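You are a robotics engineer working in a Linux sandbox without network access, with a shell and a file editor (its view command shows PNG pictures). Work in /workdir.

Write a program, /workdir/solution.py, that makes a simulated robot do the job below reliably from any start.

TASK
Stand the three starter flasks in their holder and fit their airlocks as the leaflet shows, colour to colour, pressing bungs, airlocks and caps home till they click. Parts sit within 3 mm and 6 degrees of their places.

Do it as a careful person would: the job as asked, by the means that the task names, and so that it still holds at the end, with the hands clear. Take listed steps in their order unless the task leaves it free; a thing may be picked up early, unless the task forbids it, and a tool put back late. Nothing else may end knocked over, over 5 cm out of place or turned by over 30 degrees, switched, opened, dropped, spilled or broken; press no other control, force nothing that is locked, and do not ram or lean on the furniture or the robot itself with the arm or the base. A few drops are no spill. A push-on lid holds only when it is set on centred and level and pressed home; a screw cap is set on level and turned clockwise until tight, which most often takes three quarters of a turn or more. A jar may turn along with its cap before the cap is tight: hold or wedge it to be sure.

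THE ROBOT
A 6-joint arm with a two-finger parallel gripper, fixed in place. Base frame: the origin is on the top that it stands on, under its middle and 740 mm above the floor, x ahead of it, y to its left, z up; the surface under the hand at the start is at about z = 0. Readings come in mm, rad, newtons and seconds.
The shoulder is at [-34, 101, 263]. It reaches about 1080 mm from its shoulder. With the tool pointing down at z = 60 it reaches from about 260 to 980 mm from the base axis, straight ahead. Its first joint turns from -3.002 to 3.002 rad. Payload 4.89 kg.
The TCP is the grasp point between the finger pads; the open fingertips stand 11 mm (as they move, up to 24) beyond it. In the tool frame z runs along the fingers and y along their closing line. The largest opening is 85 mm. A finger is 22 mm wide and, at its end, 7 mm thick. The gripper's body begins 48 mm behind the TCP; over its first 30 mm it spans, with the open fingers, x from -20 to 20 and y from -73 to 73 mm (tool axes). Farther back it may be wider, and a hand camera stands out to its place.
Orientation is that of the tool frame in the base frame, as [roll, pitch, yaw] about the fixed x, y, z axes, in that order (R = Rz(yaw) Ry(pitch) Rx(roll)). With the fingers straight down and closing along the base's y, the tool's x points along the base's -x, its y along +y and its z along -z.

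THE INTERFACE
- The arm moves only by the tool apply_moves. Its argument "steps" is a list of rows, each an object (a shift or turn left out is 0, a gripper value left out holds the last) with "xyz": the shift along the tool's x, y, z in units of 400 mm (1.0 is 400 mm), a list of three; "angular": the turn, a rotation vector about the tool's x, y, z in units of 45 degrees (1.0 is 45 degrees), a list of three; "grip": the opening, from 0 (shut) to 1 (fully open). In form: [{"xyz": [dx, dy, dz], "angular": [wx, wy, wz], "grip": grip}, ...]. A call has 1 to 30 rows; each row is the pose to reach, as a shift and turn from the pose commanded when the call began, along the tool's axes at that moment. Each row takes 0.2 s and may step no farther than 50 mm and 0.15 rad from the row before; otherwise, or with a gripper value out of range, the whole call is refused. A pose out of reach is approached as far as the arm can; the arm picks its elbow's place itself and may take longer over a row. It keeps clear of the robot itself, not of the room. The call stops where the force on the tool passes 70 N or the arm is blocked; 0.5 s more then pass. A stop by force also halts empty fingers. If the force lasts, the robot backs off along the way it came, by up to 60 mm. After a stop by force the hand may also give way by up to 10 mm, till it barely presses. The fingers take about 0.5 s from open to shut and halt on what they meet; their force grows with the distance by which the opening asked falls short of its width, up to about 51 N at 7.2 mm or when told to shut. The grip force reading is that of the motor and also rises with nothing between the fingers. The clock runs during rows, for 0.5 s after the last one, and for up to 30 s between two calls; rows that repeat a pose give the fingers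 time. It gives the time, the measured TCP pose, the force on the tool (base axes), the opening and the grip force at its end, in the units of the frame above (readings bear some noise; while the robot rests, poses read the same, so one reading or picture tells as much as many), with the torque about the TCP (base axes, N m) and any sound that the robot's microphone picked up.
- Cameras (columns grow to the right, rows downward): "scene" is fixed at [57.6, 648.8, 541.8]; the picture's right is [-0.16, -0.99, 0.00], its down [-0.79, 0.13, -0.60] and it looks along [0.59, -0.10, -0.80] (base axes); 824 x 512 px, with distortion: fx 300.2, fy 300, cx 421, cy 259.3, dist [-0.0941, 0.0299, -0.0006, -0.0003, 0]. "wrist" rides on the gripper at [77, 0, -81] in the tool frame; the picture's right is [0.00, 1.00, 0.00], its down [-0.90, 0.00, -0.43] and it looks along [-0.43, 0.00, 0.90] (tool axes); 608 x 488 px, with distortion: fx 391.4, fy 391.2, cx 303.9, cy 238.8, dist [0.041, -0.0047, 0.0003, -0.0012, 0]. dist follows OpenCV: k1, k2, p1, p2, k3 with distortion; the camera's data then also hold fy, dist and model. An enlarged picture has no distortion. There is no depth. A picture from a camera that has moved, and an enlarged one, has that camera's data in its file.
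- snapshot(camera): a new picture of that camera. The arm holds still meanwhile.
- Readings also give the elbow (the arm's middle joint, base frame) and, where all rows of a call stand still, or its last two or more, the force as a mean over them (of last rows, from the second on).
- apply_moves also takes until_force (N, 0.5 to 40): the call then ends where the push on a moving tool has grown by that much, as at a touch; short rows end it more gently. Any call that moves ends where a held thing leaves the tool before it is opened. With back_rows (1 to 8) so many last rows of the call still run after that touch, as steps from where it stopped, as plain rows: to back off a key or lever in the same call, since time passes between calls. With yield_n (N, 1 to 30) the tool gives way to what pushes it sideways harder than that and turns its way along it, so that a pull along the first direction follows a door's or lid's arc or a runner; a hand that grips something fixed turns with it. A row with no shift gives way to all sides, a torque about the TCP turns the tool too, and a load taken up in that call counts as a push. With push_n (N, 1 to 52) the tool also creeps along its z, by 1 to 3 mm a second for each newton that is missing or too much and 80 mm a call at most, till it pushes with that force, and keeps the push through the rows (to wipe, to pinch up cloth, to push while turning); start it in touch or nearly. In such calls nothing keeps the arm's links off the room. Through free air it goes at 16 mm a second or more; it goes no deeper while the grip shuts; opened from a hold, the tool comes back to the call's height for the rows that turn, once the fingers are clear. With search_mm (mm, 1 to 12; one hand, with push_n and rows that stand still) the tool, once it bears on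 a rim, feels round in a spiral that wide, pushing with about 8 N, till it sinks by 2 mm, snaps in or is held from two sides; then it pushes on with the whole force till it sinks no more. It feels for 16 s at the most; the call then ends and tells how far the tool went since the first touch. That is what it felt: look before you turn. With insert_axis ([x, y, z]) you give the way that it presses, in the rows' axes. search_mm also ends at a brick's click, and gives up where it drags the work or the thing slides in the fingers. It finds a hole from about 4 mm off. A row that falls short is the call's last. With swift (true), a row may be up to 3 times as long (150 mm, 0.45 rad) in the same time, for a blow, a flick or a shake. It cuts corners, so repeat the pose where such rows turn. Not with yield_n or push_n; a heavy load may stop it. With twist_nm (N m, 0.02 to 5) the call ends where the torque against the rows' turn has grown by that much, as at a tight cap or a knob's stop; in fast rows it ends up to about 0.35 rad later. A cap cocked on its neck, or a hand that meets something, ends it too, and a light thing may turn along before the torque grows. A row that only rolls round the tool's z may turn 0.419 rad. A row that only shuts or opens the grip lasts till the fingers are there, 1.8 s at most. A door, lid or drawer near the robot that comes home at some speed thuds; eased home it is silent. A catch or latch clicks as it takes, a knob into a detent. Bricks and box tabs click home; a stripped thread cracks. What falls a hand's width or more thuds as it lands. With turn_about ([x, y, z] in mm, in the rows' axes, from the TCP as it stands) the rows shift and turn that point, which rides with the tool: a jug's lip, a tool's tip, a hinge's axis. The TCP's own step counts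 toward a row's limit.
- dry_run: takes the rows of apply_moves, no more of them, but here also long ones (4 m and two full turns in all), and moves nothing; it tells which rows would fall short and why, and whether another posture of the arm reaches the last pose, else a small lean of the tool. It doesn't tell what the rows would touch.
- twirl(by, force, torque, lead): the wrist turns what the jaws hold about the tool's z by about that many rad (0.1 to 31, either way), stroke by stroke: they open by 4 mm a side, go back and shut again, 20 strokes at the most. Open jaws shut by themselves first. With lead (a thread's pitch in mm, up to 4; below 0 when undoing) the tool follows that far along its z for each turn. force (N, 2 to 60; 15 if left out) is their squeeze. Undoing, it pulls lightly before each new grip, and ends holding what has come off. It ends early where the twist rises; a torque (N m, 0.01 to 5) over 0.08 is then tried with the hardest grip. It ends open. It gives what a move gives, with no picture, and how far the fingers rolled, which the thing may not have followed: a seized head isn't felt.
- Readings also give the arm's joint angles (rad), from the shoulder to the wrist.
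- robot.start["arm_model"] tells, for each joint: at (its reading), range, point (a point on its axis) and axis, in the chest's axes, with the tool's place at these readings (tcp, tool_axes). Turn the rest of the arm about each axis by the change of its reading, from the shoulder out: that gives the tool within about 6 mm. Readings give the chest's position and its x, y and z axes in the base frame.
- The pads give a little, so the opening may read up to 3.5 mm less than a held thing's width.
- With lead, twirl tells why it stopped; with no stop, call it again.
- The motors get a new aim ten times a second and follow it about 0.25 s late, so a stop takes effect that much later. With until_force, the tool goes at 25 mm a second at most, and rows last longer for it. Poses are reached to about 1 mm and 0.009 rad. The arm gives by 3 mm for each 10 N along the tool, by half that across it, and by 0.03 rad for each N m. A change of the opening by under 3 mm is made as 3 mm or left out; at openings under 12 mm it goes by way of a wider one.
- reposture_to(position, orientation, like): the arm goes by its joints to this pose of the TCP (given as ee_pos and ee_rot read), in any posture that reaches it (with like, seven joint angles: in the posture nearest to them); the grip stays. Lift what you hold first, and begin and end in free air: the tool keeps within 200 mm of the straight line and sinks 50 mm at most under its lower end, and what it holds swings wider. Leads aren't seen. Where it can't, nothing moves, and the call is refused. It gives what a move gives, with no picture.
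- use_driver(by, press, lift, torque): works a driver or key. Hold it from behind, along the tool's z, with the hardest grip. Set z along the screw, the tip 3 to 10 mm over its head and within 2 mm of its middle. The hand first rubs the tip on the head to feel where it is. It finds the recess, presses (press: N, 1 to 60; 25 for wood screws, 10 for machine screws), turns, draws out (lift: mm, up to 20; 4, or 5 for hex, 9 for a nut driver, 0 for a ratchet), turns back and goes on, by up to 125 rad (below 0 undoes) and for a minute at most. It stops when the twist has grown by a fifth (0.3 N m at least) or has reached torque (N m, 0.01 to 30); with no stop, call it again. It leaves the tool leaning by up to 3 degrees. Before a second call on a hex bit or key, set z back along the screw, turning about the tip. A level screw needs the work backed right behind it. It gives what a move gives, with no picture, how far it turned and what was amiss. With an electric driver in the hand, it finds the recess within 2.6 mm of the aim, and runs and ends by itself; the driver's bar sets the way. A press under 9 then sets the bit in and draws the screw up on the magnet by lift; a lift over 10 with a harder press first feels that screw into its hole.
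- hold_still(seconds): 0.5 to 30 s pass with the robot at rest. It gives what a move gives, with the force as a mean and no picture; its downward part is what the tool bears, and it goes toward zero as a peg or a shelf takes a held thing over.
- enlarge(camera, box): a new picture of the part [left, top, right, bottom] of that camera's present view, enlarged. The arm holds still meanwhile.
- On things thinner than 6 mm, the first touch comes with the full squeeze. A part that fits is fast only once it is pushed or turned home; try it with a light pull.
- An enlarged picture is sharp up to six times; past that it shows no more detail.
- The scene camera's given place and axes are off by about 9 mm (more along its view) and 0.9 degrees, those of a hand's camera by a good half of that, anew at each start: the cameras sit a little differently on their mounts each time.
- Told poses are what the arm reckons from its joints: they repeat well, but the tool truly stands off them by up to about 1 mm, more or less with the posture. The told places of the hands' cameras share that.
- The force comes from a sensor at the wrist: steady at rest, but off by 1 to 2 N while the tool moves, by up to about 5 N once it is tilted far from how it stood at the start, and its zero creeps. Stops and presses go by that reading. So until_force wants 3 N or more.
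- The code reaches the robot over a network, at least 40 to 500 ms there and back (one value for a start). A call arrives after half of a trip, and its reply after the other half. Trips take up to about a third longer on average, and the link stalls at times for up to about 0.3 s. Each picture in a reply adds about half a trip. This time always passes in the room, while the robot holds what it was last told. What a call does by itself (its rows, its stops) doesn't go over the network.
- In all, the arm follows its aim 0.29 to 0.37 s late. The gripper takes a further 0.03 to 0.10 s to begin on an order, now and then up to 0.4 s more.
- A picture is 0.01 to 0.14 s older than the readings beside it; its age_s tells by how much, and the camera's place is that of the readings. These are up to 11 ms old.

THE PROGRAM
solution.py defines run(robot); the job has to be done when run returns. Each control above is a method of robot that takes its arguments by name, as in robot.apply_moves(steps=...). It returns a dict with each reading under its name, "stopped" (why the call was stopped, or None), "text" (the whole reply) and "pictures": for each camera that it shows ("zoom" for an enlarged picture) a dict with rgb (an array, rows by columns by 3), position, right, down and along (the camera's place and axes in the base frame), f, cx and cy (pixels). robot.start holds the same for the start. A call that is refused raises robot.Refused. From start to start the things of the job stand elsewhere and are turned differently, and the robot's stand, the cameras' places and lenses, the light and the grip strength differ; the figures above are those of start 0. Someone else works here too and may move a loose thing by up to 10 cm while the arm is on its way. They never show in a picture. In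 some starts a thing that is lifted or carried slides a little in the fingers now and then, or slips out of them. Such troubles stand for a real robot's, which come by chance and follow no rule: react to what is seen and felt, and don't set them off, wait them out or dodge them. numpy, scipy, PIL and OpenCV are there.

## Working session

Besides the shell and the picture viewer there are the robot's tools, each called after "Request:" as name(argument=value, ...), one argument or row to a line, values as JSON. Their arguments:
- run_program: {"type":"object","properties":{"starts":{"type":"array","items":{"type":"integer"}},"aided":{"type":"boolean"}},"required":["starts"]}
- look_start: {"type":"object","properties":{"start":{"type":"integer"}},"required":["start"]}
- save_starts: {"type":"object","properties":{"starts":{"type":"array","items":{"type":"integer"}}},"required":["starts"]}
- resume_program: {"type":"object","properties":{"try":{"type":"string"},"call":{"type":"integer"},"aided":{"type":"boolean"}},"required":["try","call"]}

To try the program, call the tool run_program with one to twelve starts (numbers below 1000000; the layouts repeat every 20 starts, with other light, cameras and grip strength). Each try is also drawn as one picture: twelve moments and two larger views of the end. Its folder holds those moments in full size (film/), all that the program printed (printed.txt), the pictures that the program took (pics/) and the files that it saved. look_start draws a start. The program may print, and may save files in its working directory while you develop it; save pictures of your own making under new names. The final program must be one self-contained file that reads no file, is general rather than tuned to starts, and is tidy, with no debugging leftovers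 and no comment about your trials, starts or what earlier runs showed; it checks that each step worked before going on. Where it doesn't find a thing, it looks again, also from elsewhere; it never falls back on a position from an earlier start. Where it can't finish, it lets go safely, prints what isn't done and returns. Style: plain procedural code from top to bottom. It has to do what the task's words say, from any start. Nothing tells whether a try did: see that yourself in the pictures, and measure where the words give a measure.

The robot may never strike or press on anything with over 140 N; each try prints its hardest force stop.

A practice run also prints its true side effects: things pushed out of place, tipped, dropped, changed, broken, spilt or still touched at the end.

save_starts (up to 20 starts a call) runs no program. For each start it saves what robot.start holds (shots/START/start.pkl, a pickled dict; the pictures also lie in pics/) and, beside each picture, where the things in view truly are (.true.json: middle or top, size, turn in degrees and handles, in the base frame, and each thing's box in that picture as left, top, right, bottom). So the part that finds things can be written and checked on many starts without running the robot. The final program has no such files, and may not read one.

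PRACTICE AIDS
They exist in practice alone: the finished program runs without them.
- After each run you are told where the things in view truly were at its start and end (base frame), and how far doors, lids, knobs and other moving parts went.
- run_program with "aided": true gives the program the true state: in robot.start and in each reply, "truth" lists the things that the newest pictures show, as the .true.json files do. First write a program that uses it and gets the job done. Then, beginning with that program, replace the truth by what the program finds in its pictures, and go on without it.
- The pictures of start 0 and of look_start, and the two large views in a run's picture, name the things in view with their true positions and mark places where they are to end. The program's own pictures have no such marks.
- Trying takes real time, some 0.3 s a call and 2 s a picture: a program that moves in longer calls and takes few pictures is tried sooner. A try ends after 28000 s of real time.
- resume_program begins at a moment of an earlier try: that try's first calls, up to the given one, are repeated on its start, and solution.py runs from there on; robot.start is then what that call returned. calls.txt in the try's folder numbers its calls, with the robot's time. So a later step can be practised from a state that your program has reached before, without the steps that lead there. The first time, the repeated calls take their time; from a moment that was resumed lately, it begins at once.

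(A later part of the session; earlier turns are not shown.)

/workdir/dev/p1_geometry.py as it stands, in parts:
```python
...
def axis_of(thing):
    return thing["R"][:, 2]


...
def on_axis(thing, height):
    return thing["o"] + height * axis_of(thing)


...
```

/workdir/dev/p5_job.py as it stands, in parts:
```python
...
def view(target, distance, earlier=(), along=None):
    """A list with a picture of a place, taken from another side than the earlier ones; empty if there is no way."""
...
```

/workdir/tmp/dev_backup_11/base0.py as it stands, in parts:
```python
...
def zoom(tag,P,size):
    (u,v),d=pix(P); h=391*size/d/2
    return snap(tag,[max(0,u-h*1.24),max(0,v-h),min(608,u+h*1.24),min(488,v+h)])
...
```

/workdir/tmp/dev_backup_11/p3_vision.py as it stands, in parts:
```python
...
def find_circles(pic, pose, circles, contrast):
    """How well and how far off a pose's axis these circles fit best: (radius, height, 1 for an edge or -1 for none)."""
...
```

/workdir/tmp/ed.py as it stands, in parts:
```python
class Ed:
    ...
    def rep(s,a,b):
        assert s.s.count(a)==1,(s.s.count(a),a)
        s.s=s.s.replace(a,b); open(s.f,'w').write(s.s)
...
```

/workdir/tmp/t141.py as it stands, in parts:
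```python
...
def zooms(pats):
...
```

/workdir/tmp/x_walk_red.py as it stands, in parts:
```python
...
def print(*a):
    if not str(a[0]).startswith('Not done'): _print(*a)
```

Request:
run_program(
  starts=[1149,1209,1229,1249,1161,1164],
  aided=true,
)

```text
start 1149: the program ran to its end; ended at 516 s after 309 calls; force stops 0; side effects: none; picture: runs/110_start1149/film.png
truly, at the start (base frame, mm): red taped flask middle [904.0, -85.0, 70.0], turned -175.0 degrees; white airlock bell middle [525.0, -476.0, 21.0], turned -167.0 degrees; yellow taped flask middle [1037.0, -117.0, 70.0], turned 100.0 degrees; white airlock bell middle [748.0, -169.0, 21.0], turned -38.0 degrees; blue taped flask middle [1069.0, -354.0, 70.0], turned -149.0 degrees; white airlock bell middle [501.0, -253.0, 21.0], turned -67.0 degrees; red bung middle [653.0, -303.0, 16.0], turned 33.0 degrees; red banded airlock middle [484.0, -562.0, 17.0], turned -3.0 degrees; red dust cap middle [665.0, -598.0, 6.0], turned -126.0 degrees; yellow bung middle [699.0, -95.0, 16.0], turned 103.0 degrees; yellow banded airlock middle [717.0, -383.0, 17.0], turned -153.0 degrees; yellow dust cap middle [847.0, -357.0, 6.0], turned 3.0 degrees; blue bung middle [552.0, -53.0, 16.0], turned -100.0 degrees; blue banded airlock middle [924.0, -418.0, 17.0], turned 167.0 degrees; blue dust cap middle [555.0, -344.0, 6.0], turned 172.0 degrees; grain hopper middle [315.0, -322.0, 50.0], turned -90.0 degrees
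truly, at the end (base frame, mm): red taped flask middle [967.0, -257.0, 76.0], turned -125.0 degrees; white airlock bell middle [525.0, -476.0, 21.0], turned -167.0 degrees; yellow taped flask middle [1037.0, -117.0, 70.0], turned 100.0 degrees; white airlock bell middle [748.0, -169.0, 21.0], turned -38.0 degrees; blue taped flask middle [1069.0, -354.0, 70.0], turned -149.0 degrees; white airlock bell middle [967.0, -259.0, 185.0], turned 30.0 degrees; red bung middle [967.0, -257.0, 142.0], turned -158.0 degrees; red banded airlock middle [967.0, -257.0, 177.0], turned 135.0 degrees; red dust cap middle [665.0, -598.0, 6.0], turned -126.0 degrees; yellow bung middle [699.0, -95.0, 16.0], turned 103.0 degrees; yellow banded airlock middle [717.0, -383.0, 17.0], turned -153.0 degrees; yellow dust cap middle [847.0, -357.0, 6.0], turned 3.0 degrees; blue bung middle [552.0, -53.0, 16.0], turned -100.0 degrees; blue banded airlock middle [924.0, -418.0, 17.0], turned 167.0 degrees; blue dust cap middle [555.0, -344.0, 6.0], turned 172.0 degrees; airlock leaflet middle [973.0, -557.0, 133.0], turned 180.0 degrees
[(3.3, 16, [967.0, -257.0]), (3.3, 16, [967.0, -257.0]), (3.3, 16, [967.0, -257.0]), (3.2, 15, [967.0, -257.0]), (3.4, 17, [967.0, -257.0])]

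start 1209: the program ran to its end; ended at 396 s after 253 calls; force stops 0; side effects: none; picture: runs/110_start1209/film.png
truly, at the start (base frame, mm): red taped flask middle [904.0, -85.0, 70.0], turned -175.0 degrees; white airlock bell middle [525.0, -476.0, 21.0], turned -167.0 degrees; yellow taped flask middle [1037.0, -117.0, 70.0], turned 100.0 degrees; white airlock bell middle [748.0, -169.0, 21.0], turned -38.0 degrees; blue taped flask middle [1069.0, -354.0, 70.0], turned -149.0 degrees; white airlock bell middle [501.0, -253.0, 21.0], turned -67.0 degrees; red bung middle [653.0, -303.0, 16.0], turned 33.0 degrees; red banded airlock middle [484.0, -562.0, 17.0], turned -3.0 degrees; red dust cap middle [665.0, -598.0, 6.0], turned -126.0 degrees; yellow bung middle [699.0, -95.0, 16.0], turned 103.0 degrees; yellow banded airlock middle [717.0, -383.0, 17.0], turned -153.0 degrees; yellow dust cap middle [847.0, -357.0, 6.0], turned 3.0 degrees; blue bung middle [552.0, -53.0, 16.0], turned -100.0 degrees; blue banded airlock middle [924.0, -418.0, 17.0], turned 167.0 degrees; blue dust cap middle [555.0, -344.0, 6.0], turned 172.0 degrees
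truly, at the end (base frame, mm): red taped flask middle [967.0, -257.0, 76.0], turned -111.0 degrees; white airlock bell middle [968.0, -256.0, 185.0], turned 131.0 degrees; yellow taped flask middle [1037.0, -117.0, 70.0], turned 100.0 degrees; white airlock bell middle [748.0, -169.0, 21.0], turned -38.0 degrees; blue taped flask middle [1069.0, -354.0, 70.0], turned -149.0 degrees; white airlock bell middle [501.0, -253.0, 21.0], turned -67.0 degrees; red bung middle [967.0, -257.0, 142.0], turned 139.0 degrees; red banded airlock middle [967.0, -257.0, 177.0], turned -178.0 degrees; red dust cap middle [665.0, -598.0, 6.0], turned -126.0 degrees; yellow bung middle [699.0, -95.0, 16.0], turned 103.0 degrees; yellow banded airlock middle [717.0, -383.0, 17.0], turned -153.0 degrees; yellow dust cap middle [847.0, -357.0, 6.0], turned 3.0 degrees; blue bung middle [552.0, -53.0, 16.0], turned -100.0 degrees; blue banded airlock middle [924.0, -418.0, 17.0], turned 167.0 degrees; blue dust cap middle [555.0, -344.0, 6.0], turned 172.0 degrees; airlock leaflet middle [973.0, -557.0, 133.0], turned 180.0 degrees
[(3.5, 42, [967.0, -257.0]), (None, 29, [967.0, -257.0]), (None, 3, [967.0, -257.0]), (None, 3, [967.0, -257.0]), (None, 3, [967.0, -257.0])]

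start 1229: the program ran to its end; ended at 575 s after 396 calls; force stops 0; side effects: none; picture: runs/110_start1229/film.png
truly, at the start (base frame, mm): red taped flask middle [904.0, -85.0, 70.0], turned -175.0 degrees; white airlock bell middle [525.0, -476.0, 21.0], turned -167.0 degrees; yellow taped flask middle [1037.0, -117.0, 70.0], turned 100.0 degrees; white airlock bell middle [748.0, -169.0, 21.0], turned -38.0 degrees; blue taped flask middle [1069.0, -354.0, 70.0], turned -149.0 degrees; white airlock bell middle [501.0, -253.0, 21.0], turned -67.0 degrees; red bung middle [653.0, -303.0, 16.0], turned 33.0 degrees; red banded airlock middle [484.0, -562.0, 17.0], turned -3.0 degrees; red dust cap middle [665.0, -598.0, 6.0], turned -126.0 degrees; yellow bung middle [699.0, -95.0, 16.0], turned 103.0 degrees; yellow banded airlock middle [717.0, -383.0, 17.0], turned -153.0 degrees; yellow dust cap middle [847.0, -357.0, 6.0], turned 3.0 degrees; blue bung middle [552.0, -53.0, 16.0], turned -100.0 degrees; blue banded airlock middle [924.0, -418.0, 17.0], turned 167.0 degrees; blue dust cap middle [555.0, -344.0, 6.0], turned 172.0 degrees; grain hopper middle [315.0, -322.0, 50.0], turned -90.0 degrees
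truly, at the end (base frame, mm): red taped flask middle [967.0, -257.0, 76.0], turned -59.0 degrees; white airlock bell middle [966.0, -258.0, 185.0], turned 89.0 degrees; yellow taped flask middle [1037.0, -117.0, 70.0], turned 100.0 degrees; white airlock bell middle [748.0, -169.0, 21.0], turned -38.0 degrees; blue taped flask middle [1069.0, -354.0, 70.0], turned -149.0 degrees; white airlock bell middle [501.0, -253.0, 21.0], turned -67.0 degrees; red bung middle [967.0, -257.0, 142.0], turned -152.0 degrees; red banded airlock middle [967.0, -257.0, 177.0], turned -174.0 degrees; red dust cap middle [665.0, -598.0, 6.0], turned -126.0 degrees; yellow bung middle [699.0, -95.0, 16.0], turned 103.0 degrees; yellow banded airlock middle [717.0, -383.0, 17.0], turned -153.0 degrees; yellow dust cap middle [847.0, -357.0, 6.0], turned 3.0 degrees; blue bung middle [552.0, -53.0, 16.0], turned -100.0 degrees; blue banded airlock middle [924.0, -418.0, 17.0], turned 167.0 degrees; blue dust cap middle [555.0, -344.0, 6.0], turned 172.0 degrees; airlock leaflet middle [973.0, -557.0, 133.0], turned 180.0 degrees
[(3.4, 63, [967.0, -257.0]), (3.7, 14, [967.0, -257.0]), (3.6, 16, [967.0, -257.0]), (3.1, 15, [967.0, -257.0]), (3.2, 29, [967.0, -257.0])]

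start 1249: the program ran to its end; ended at 504 s after 339 calls; force stops 0; side effects: none; picture: runs/110_start1249/film.png
truly, at the start (base frame, mm): red taped flask middle [904.0, -85.0, 70.0], turned -175.0 degrees; white airlock bell middle [525.0, -476.0, 21.0], turned -167.0 degrees; yellow taped flask middle [1037.0, -117.0, 70.0], turned 100.0 degrees; white airlock bell middle [748.0, -169.0, 21.0], turned -38.0 degrees; blue taped flask middle [1069.0, -354.0, 70.0], turned -149.0 degrees; white airlock bell middle [501.0, -253.0, 21.0], turned -67.0 degrees; red bung middle [653.0, -303.0, 16.0], turned 33.0 degrees; red banded airlock middle [484.0, -562.0, 17.0], turned -3.0 degrees; red dust cap middle [665.0, -598.0, 6.0], turned -126.0 degrees; yellow bung middle [699.0, -95.0, 16.0], turned 103.0 degrees; yellow banded airlock middle [717.0, -383.0, 17.0], turned -153.0 degrees; yellow dust cap middle [847.0, -357.0, 6.0], turned 3.0 degrees; blue bung middle [552.0, -53.0, 16.0], turned -100.0 degrees; blue banded airlock middle [924.0, -418.0, 17.0], turned 167.0 degrees; blue dust cap middle [555.0, -344.0, 6.0], turned 172.0 degrees; grain hopper middle [315.0, -322.0, 50.0], turned -90.0 degrees
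truly, at the end (base frame, mm): red taped flask middle [968.0, -257.0, 76.0], turned -59.0 degrees; white airlock bell middle [525.0, -476.0, 21.0], turned -167.0 degrees; yellow taped flask middle [1037.0, -117.0, 70.0], turned 100.0 degrees; white airlock bell middle [748.0, -169.0, 21.0], turned -38.0 degrees; blue taped flask middle [1069.0, -354.0, 70.0], turned -149.0 degrees; white airlock bell middle [969.0, -258.0, 185.0], turned -17.0 degrees; red bung middle [968.0, -257.0, 142.0], turned -159.0 degrees; red banded airlock middle [968.0, -257.0, 177.0], turned 133.0 degrees; red dust cap middle [665.0, -598.0, 6.0], turned -126.0 degrees; yellow bung middle [699.0, -95.0, 16.0], turned 103.0 degrees; yellow banded airlock middle [717.0, -383.0, 17.0], turned -153.0 degrees; yellow dust cap middle [847.0, -357.0, 6.0], turned 3.0 degrees; blue bung middle [552.0, -53.0, 16.0], turned -100.0 degrees; blue banded airlock middle [924.0, -418.0, 17.0], turned 167.0 degrees; blue dust cap middle [555.0, -344.0, 6.0], turned 172.0 degrees; airlock leaflet middle [973.0, -557.0, 133.0], turned 180.0 degrees
[(3.7, 35, [968.0, -257.0]), (2.8, 16, [968.0, -257.0]), (3.3, 34, [968.0, -257.0]), (3.4, 14, [968.0, -257.0]), (3.3, 16, [968.0, -257.0])]

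start 1161: the program ran to its end; ended at 476 s after 315 calls; force stops 0; side effects: none; picture: runs/110_start1161/film.png
truly, at the start (base frame, mm): red taped flask middle [1093.0, -148.0, 70.0], turned -129.0 degrees; white airlock bell middle [798.0, -151.0, 21.0], turned -102.0 degrees; yellow taped flask middle [945.0, -374.0, 70.0], turned -95.0 degrees; white airlock bell middle [573.0, -144.0, 21.0], turned -166.0 degrees; blue taped flask middle [771.0, -21.0, 70.0], turned 78.0 degrees; white airlock bell middle [709.0, -391.0, 21.0], turned 94.0 degrees; red bung middle [398.0, -164.0, 16.0], turned -30.0 degrees; red banded airlock middle [497.0, -213.0, 17.0], turned 162.0 degrees; red dust cap middle [397.0, -265.0, 6.0], turned 17.0 degrees; yellow bung middle [648.0, -366.0, 16.0], turned -7.0 degrees; yellow banded airlock middle [805.0, -349.0, 22.0], turned -48.0 degrees; yellow dust cap middle [654.0, -120.0, 6.0], turned 107.0 degrees; blue bung middle [547.0, -526.0, 16.0], turned -122.0 degrees; blue banded airlock middle [521.0, -318.0, 17.0], turned 95.0 degrees; blue dust cap middle [407.0, -347.0, 6.0], turned 23.0 degrees
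truly, at the end (base frame, mm): red taped flask middle [868.0, -256.0, 76.0], turned -86.0 degrees; white airlock bell middle [798.0, -151.0, 21.0], turned -102.0 degrees; yellow taped flask middle [945.0, -374.0, 70.0], turned -95.0 degrees; white airlock bell middle [573.0, -144.0, 21.0], turned -166.0 degrees; blue taped flask middle [771.0, -21.0, 70.0], turned 78.0 degrees; white airlock bell middle [867.0, -255.0, 185.0], turned 113.0 degrees; red bung middle [868.0, -256.0, 142.0], turned 72.0 degrees; red banded airlock middle [868.0, -256.0, 177.0], turned 143.0 degrees; red dust cap middle [397.0, -265.0, 6.0], turned 17.0 degrees; yellow bung middle [648.0, -366.0, 16.0], turned -7.0 degrees; yellow banded airlock middle [805.0, -349.0, 22.0], turned -48.0 degrees; yellow dust cap middle [654.0, -120.0, 6.0], turned 107.0 degrees; blue bung middle [547.0, -526.0, 16.0], turned -122.0 degrees; blue banded airlock middle [521.0, -318.0, 17.0], turned 95.0 degrees; blue dust cap middle [407.0, -347.0, 6.0], turned 23.0 degrees; airlock leaflet middle [846.0, -572.0, 133.0], turned 171.0 degrees
[(3.2, 15, [868.0, -256.0]), (3.6, 25, [868.0, -256.0]), (3.7, 15, [868.0, -256.0]), (3.5, 14, [868.0, -256.0]), (3.7, 15, [868.0, -256.0])]

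start 1164: the program ran to its end; ended at 469 s after 319 calls; force stops 0; side effects: none; picture: runs/110_start1164/film.png
truly, at the start (base frame, mm): red taped flask middle [1006.0, -309.0, 70.0], turned -111.0 degrees; white airlock bell middle [372.0, -313.0, 21.0], turned -36.0 degrees; yellow taped flask middle [838.0, -378.0, 70.0], turned -21.0 degrees; white airlock bell middle [405.0, -500.0, 21.0], turned 10.0 degrees; blue taped flask middle [1009.0, -155.0, 70.0], turned -78.0 degrees; white airlock bell middle [573.0, -280.0, 21.0], turned -109.0 degrees; red bung middle [526.0, -82.0, 16.0], turned 104.0 degrees; red banded airlock middle [471.0, -206.0, 17.0], turned 95.0 degrees; red dust cap middle [479.0, -286.0, 6.0], turned 59.0 degrees; yellow bung middle [733.0, -380.0, 16.0], turned -132.0 degrees; yellow banded airlock middle [659.0, -248.0, 25.0], turned -127.0 degrees; yellow dust cap middle [635.0, -88.0, 6.0], turned 29.0 degrees; blue bung middle [724.0, -70.0, 16.0], turned -85.0 degrees; blue banded airlock middle [448.0, -367.0, 17.0], turned -107.0 degrees; blue dust cap middle [391.0, -573.0, 6.0], turned 86.0 degrees; grain hopper middle [215.0, -322.0, 50.0], turned -90.0 degrees
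truly, at the end (base frame, mm): red taped flask middle [867.0, -257.0, 76.0], turned -49.0 degrees; white airlock bell middle [372.0, -313.0, 21.0], turned -36.0 degrees; yellow taped flask middle [838.0, -378.0, 70.0], turned -21.0 degrees; white airlock bell middle [868.0, -257.0, 185.0], turned 63.0 degrees; blue taped flask middle [1009.0, -155.0, 70.0], turned -78.0 degrees; white airlock bell middle [573.0, -280.0, 21.0], turned -109.0 degrees; red bung middle [867.0, -257.0, 142.0], turned 97.0 degrees; red banded airlock middle [867.0, -257.0, 177.0], turned 176.0 degrees; red dust cap middle [479.0, -286.0, 6.0], turned 59.0 degrees; yellow bung middle [733.0, -380.0, 16.0], turned -132.0 degrees; yellow banded airlock middle [580.0, -18.0, 17.0], turned 88.0 degrees; yellow dust cap middle [635.0, -88.0, 6.0], turned 29.0 degrees; blue bung middle [724.0, -70.0, 16.0], turned -85.0 degrees; blue banded airlock middle [448.0, -367.0, 17.0], turned -107.0 degrees; blue dust cap middle [391.0, -573.0, 6.0], turned 86.0 degrees; airlock leaflet middle [672.0, -591.0, 133.0], turned 180.0 degrees
[(3.0, 15, [868.0, -257.0]), (3.1, 16, [868.0, -257.0]), (3.4, 28, [867.0, -257.0]), (3.6, 15, [867.0, -257.0]), (3.1, 16, [867.0, -257.0])]
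```

```bash
cd /workdir && grep "OFFSET" runs/110_start1209/full.txt | cut -c1-100; grep "OFFSET\|WALK" runs/110_start1229/full.txt | head -24 | cut -c1-100; python - <<'E'
import cv2,glob,numpy as np
Z=sorted(glob.glob('/workdir/runs/110_start1209/pics/*zoom.png'))
a=[cv2.imread(Z[i]) for i in (-9,-8,-7,-1)]
cv2.imwrite('/workdir/tmp/a.png',np.hstack([cv2.resize(x,(400,320)) for x in a]))
E
```

```text
  OFFSET red 106 [-0.2  3.   0. ] 3.0 true [-2.  1.  0.]
  OFFSET red 118 [-2.2 -1.   0. ] 2.4 true [-3. -1.  0.]
  OFFSET red 129 [ 0.2  0.  -0. ] 0.2 true [-0.  0.  0.]
  OFFSET red 136 [-0.8  2.2 -0. ] 2.3 true [-0. -0.  0.]
  OFFSET red 148 [-2.4 -1.4  0. ] 2.8 true [-3. -1.  0.]
  OFFSET red 161 [-3.4 -0.8  0. ] 3.5 true [-3. -1.  0.]
  OFFSET red 164 [-3.4 -1.   0. ] 3.5 true [-3. -1.  0.]
  OFFSET red 178 [-2.6  1.   0. ] 2.8 true [-3.  1.  0.]
  OFFSET red 192 [-3.4 -0.2  0. ] 3.4 true [-4. -1.  0.]
  OFFSET red 203 None None true [-1.  1.  0.]
  OFFSET red 206 None None true [-1.  1.  0.]
  OFFSET red 209 [-2.  1.  0.] 2.2 true [-1.  1.  0.]
  OFFSET red 223 [-1.8 -0.8  0. ] 2.0 true [-1. -1.  0.]
  OFFSET red 235 [ 0.4  1.  -0. ] 1.1 true [1. 1. 0.]
  OFFSET red 238 None None true [1. 1. 0.]
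  OFFSET red 241 None None true [1. 1. 0.]
  OFFSET red 244 None None true [1. 1. 0.]
  OFFSET red 247 None None true [1. 1. 0.]
  OFFSET red 250 None None true [1. 1. 0.]
  OFFSET red 253 None None true [1. 1. 0.]
  OFFSET red 96 [-1.   0.2 -0. ] 1.0 true [-1. -0.  0.]
  OFFSET red 103 [-1.2 -0.  -0. ] 1.2 true [-1. -0.  0.]
  WALK red from [1.1 0.5] moved [ 1.2 -0.7] finger y at -137 F [1.3 1.3 4.4]
  OFFSET red 117 [-2.   1.2 -0. ] 2.3 true [-1.  1.  0.]
  WALK red from [ 2.3 -0. ] moved [ 0.9 -1.1] finger y at -137 F [1.2 2.  2.4]
  OFFSET red 130 [-2.2  2.6 -0. ] 3.4 true [-2.  2.  0.]
  OFFSET red 133 [-2.   2.6 -0. ] 3.3 true [-2.  2.  0.]
  WALK red from [-3.3 -0. ] moved [ 1.1 -1.1] finger y at 38 F [1.4 1.4 3.4]
  OFFSET red 146 [-2.2  1.  -0. ] 2.4 true [-2.  1.  0.]
  WALK red from [-2.4 -0. ] moved [-0.  -1.3] finger y at 60 F [1.2 0.5 2.1]
  OFFSET red 159 [-2.8 -0.2 -0. ] 2.8 true [-2. -0.  0.]
  WALK red from [-2.8  0. ] moved [1.6 2.3] finger y at 142 F [1.9 0.  4.2]
  OFFSET red 171 [-1.4  2.2 -0. ] 2.6 true [-1.  2.  0.]
  WALK red from [-2.6 -0. ] moved [0.3 0.1] finger y at 0 F [1.9 0.  4.2]
  OFFSET red 179 [-1.2  2.  -0. ] 2.3 true [-1.  2.  0.]
  WALK red from [-2.3 -0. ] moved [ 2.  -0.5] finger y at 14 F [1.2 1.8 2.6]
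  OFFSET red 193 [-0.6 -0.  -0. ] 0.6 true [ 0. -0.  0.]
  OFFSET red 196 [-0.6 -0.2 -0. ] 0.6 true [ 0. -0.  0.]
  WALK red from [-0.5  0.4] moved [ 3.1 -0. ] finger y at 166 F [ 1.  -0.1  2.3]
  OFFSET red 209 [ 1.   2.4 -0. ] 2.6 true [1. 2. 0.]
  WALK red from [2.6 0. ] moved [1.1 0.5] finger y at 166 F [-0.4  1.2  2.2]
  OFFSET red 221 [ 1.   3.6 -0. ] 3.7 true [1. 4. 0.]
  OFFSET red 224 [ 0.8  3.6 -0. ] 3.7 true [1. 4. 0.]
  WALK red from [-3.7 -0. ] moved [ 2.8 -0.4] finger y at 14 F [0.8 0.7 2.4]
```

View /workdir/tmp/a.png

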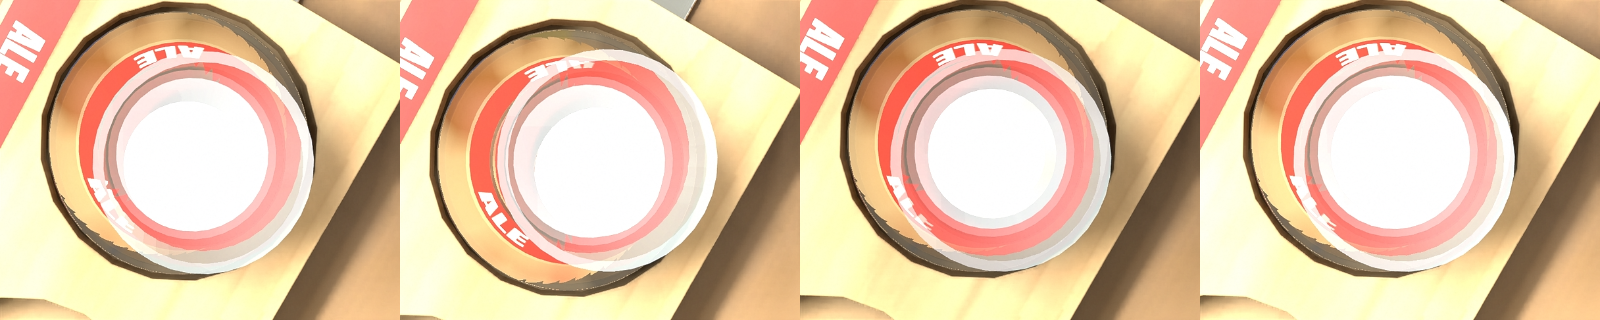

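```bash
cd /workdir && cat > tmp/t142.py <<'E'
__name__='x'
exec(open('/workdir/tmp/t141.py').read())
for run,c,call,out,true,zoom,seat in zooms(['109','110']):
    if '1209' not in run: continue
    rim=find_circles(zoom,seat,((17.05,60,1),),25)
    rim2=find_circles(zoom,seat,((17.05,60,1),(15,60,1),(16,60,-1)),12)
    s=dict(seat,o=seat['o']+rim[1])
    w=dict(zoom,rgb=np.clip(zoom['rgb'].min(-1,keepdims=True)-240,0,None).repeat(3,-1))
    res=[find_circles(z,s,cs,k) for z,cs,k in ((zoom,((9,42,1),(11,40,1),(8,42,-1),(10,41,-1)),8),(w,((9,42,1),(11,40,1),(8,42,-1),(10,41,-1)),8),(w,((11,40,1),(8,42,-1),(10,41,-1)),8))]
    print(call,'rim %.2f'%rim[0],rim[1][:2].round(1),'%.2f'%rim2[0],rim2[1][:2].round(1),'|',*['%.2f %s'%(f,t[:2].round(1)) for f,t in res],true)
E
python tmp/t142.py
```

```text
122 rim 0.98 [-0.2 -0.4] 1.14 [-0.4 -0.6] | 0.61 [-1.6 -0.8] 0.61 [-1.6 -0.8] 0.56 [-1.6 -0.8] [-1.  0.  0.]
129 rim 0.94 [-0.2  0.2] 1.20 [0. 0.] | 0.75 [-1.4 -0.8] 0.74 [-1.4 -0.8] 0.70 [-1.4 -0.8] [-1. -0.  0.]
132 rim 0.89 [-0.2 -0. ] 1.21 [ 0.  -0.2] | 0.63 [-1.4 -0.4] 0.66 [-1.2 -0.6] 0.61 [-1.2 -0.6] [-1. -0.  0.]
135 rim 0.72 [-5.4  0.4] 0.92 [-0.2 -0.2] | 0.39 [ 3.8 -1.8] 0.39 [ 3.8 -1.2] 0.35 [ 3.8 -0.8] [-1. -0.  0.]
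138 rim 0.90 [-0.2 -0. ] 1.23 [ 0.  -0.2] | 0.68 [-1.4 -0.6] 0.69 [-1.4 -0.6] 0.65 [-1.4 -0.6] [-1. -0.  0.]
141 rim 0.84 [-0.2 -0. ] 1.11 [ 0.  -0.2] | 0.47 [-1.4 -0.6] 0.48 [-1.4 -0.6] 0.43 [-1.4 -0.6] [-1. -0.  0.]
144 rim 0.93 [-0.2 -0. ] 1.22 [ 0.  -0.2] | 0.74 [-1.4 -0.8] 0.74 [-1.4 -0.8] 0.69 [-1.4 -0.8] [-1. -0.  0.]
147 rim 0.83 [-0.2 -0. ] 1.11 [ 0.  -0.2] | 0.47 [-1.4 -0.6] 0.47 [-1.4 -0.6] 0.43 [-1.4 -0.6] [-1. -0.  0.]
150 rim 0.95 [-0.2 -0. ] 1.16 [0.2 0. ] | 0.75 [-1.4 -0.8] 0.73 [-1.4 -0.6] 0.69 [-1.4 -0.6] [-1. -0.  0.]
153 rim 0.88 [-0.2 -0. ] 1.20 [ 0.  -0.2] | 0.61 [-1.4 -0.6] 0.63 [-1.4 -0.6] 0.58 [-1.4 -0.6] [-1. -0.  0.]
156 rim 0.92 [-0.2 -0. ] 1.23 [ 0.  -0.2] | 0.72 [-1.4 -0.6] 0.72 [-1.4 -0.6] 0.68 [-1.4 -0.6] [-1. -0.  0.]
106 rim 0.98 [ 0.2 -0.2] 1.14 [-3.   2.6] | 0.50 [-0.2  3. ] 0.44 [-1.  1.] 0.39 [-1.2  1.2] [-2.  1.  0.]
118 rim 0.98 [-0.2  0.2] 1.14 [ 0.  -0.2] | 0.60 [-2.2 -1. ] 0.60 [-2.2 -1. ] 0.56 [-2.2 -1. ] [-3. -1.  0.]
129 rim 0.98 [ 0.  -0.2] 1.00 [1.8 3.6] | 0.86 [0.2 0. ] 0.83 [0.2 0. ] 0.78 [0.2 0. ] [-0.  0.  0.]
136 rim 0.99 [-0.6 -0.2] 1.01 [-0.2 -0.4] | 0.53 [-0.8  2.2] 0.41 [-0.8  2.2] 0.35 [-0.6 -0.2] [-0. -0.  0.]
148 rim 0.98 [ 0.2 -0.2] 1.17 [ 0.4 -0.6] | 0.59 [-2.4 -1.4] 0.58 [-2.4 -1.4] 0.54 [-2.4 -1.2] [-3. -1.  0.]
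161 rim 0.97 [0. 0.] 1.07 [0.6 0.4] | 0.72 [-3.4 -0.8] 0.72 [-3.4 -1. ] 0.67 [-3.4 -0.8] [-3. -1.  0.]
164 rim 0.97 [-0.   0.2] 1.26 [0.6 0.2] | 0.54 [-3.4 -1. ] 0.53 [-3.4 -1. ] 0.49 [-3.4 -1. ] [-3. -1.  0.]
178 rim 0.98 [ 0.2 -0.2] 1.11 [ 0.2 -0.6] | 0.61 [-2.6  1. ] 0.61 [-2.6  1. ] 0.56 [-2.6  1. ] [-3.  1.  0.]
192 rim 0.98 [-0.2 -0. ] 1.09 [ 0.2 -0.2] | 0.72 [-3.4 -0.2] 0.71 [-3.4 -0.2] 0.67 [-3.4 -0.4] [-4. -1.  0.]
203 rim 0.95 [-0.   0.2] 1.13 [ 0.  -0.2] | 0.40 [-2.   1.2] 0.41 [-2.   1.2] 0.36 [-2.   1.2] [-1.  1.  0.]
206 rim 0.95 [0. 0.] 1.12 [ 0.  -0.2] | 0.35 [1.6 5.2] 0.38 [-2.6  4.8] 0.24 [2.6 1.4] [-1.  1.  0.]
209 rim 0.97 [-0.   0.2] 1.15 [1.  0.6] | 0.62 [-2.  1.] 0.61 [-1.8  1. ] 0.56 [-1.8  1. ] [-1.  1.  0.]
223 rim 0.98 [ 0.4 -0.4] 1.10 [-1.6  2.4] | 0.65 [-1.8 -0.8] 0.66 [-1.8 -0.6] 0.61 [-1.8 -0.6] [-1. -1.  0.]
235 rim 0.98 [-0.2  0.2] 1.12 [0.2 3. ] | 1.01 [0.4 1. ] 0.98 [0.4 1. ] 0.82 [0.4 1. ] [1. 1. 0.]
238 rim 0.96 [-0.2  0.2] 1.16 [ 0.  -0.2] | 0.35 [-3.4  1. ] 0.30 [2.4 2.6] 0.25 [2.8 1. ] [1. 1. 0.]
241 rim 0.96 [-0.2 -0. ] 1.18 [-0.2 -0.2] | 0.35 [-3.4  1.4] 0.29 [-1.4  5.4] 0.24 [2.6 0.4] [1. 1. 0.]
244 rim 0.96 [-0.2 -0. ] 1.17 [-0.2 -0.2] | 0.35 [-3.4  1.4] 0.35 [2.2 3. ] 0.26 [-1.8  1. ] [1. 1. 0.]
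247 rim 0.97 [-0.2  0.2] 1.12 [0.4 2.8] | 0.50 [-0.   3.4] 0.50 [0.4 1.4] 0.45 [0.2 1.2] [1. 1. 0.]
250 rim 0.96 [-0.2  0.2] 1.13 [0.4 2.8] | 0.38 [-0.   3.2] 0.37 [-0.2  3.2] 0.27 [ 2.2 -0.2] [1. 1. 0.]
253 rim 0.96 [-0.2  0.2] 1.12 [0.4 2.8] | 0.42 [-0.2  3.2] 0.36 [-0.2  3.2] 0.27 [-1.  -0.6] [1. 1. 0.]
```

```bash
cd /workdir && python - <<'E'
import sys
sys.path.insert(0,'/workdir/tmp')
from ed import Ed
e=Ed('p5_job')
e.rep('(0.5 if glaring else 0.95)','(0.58 if glaring else 0.95)')
e.rep('''    for pic in view(on_axis(seat, 50), 200, along=axis_of(seat)):
''','''    for pic in (pic for distance in (200, 240, 175) for pic in view(on_axis(seat, 50), distance, along=axis_of(seat))):
''')
E
sed -n '/^def bell_offset/,/^def find_on_seat/p' dev/p5_job.py; ./build.sh 0
```

```text
def bell_offset(part):
    """How far a bell stands off the middle of its airlock, in an enlarged view down that; None if it doesn't show."""
    seat = seat_of(part)
    for pic in (pic for distance in (200, 240, 175) for pic in view(on_axis(seat, 50), distance, along=axis_of(seat))):
        box = np.tile(project(pic, on_axis(seat, 50)), 2) + (-65, -52, 65, 52)
        box = np.clip(box, 0, np.tile(pic["outside"].shape[::-1], 2)).astype(int).tolist()
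        zoom = prepare(S.robot.enlarge(camera="wrist", box=box)["pictures"]["zoom"], True)
        rim = find_circles(zoom, seat, ((17.05, ENTRY["bell"], 1),), 25)[1]
        fit, top = find_circles(zoom, dict(seat, o=seat["o"] + rim), ((9, 42, 1), (11, 40, 1), (8, 42, -1), (10, 41, -1)), 8)
        glaring = np.median(sample(zoom["rgb"], project(zoom, to_world(seat, circle(5, 42, 24)))[None])) > 248
        if fit > (0.58 if glaring else 0.95):  # a glare hides the inner one of its two edges
            for thing in column(part["colour"]):
                thing["o"] = thing["o"] + rim
            return top
    return None


def find_on_seat(part):
```

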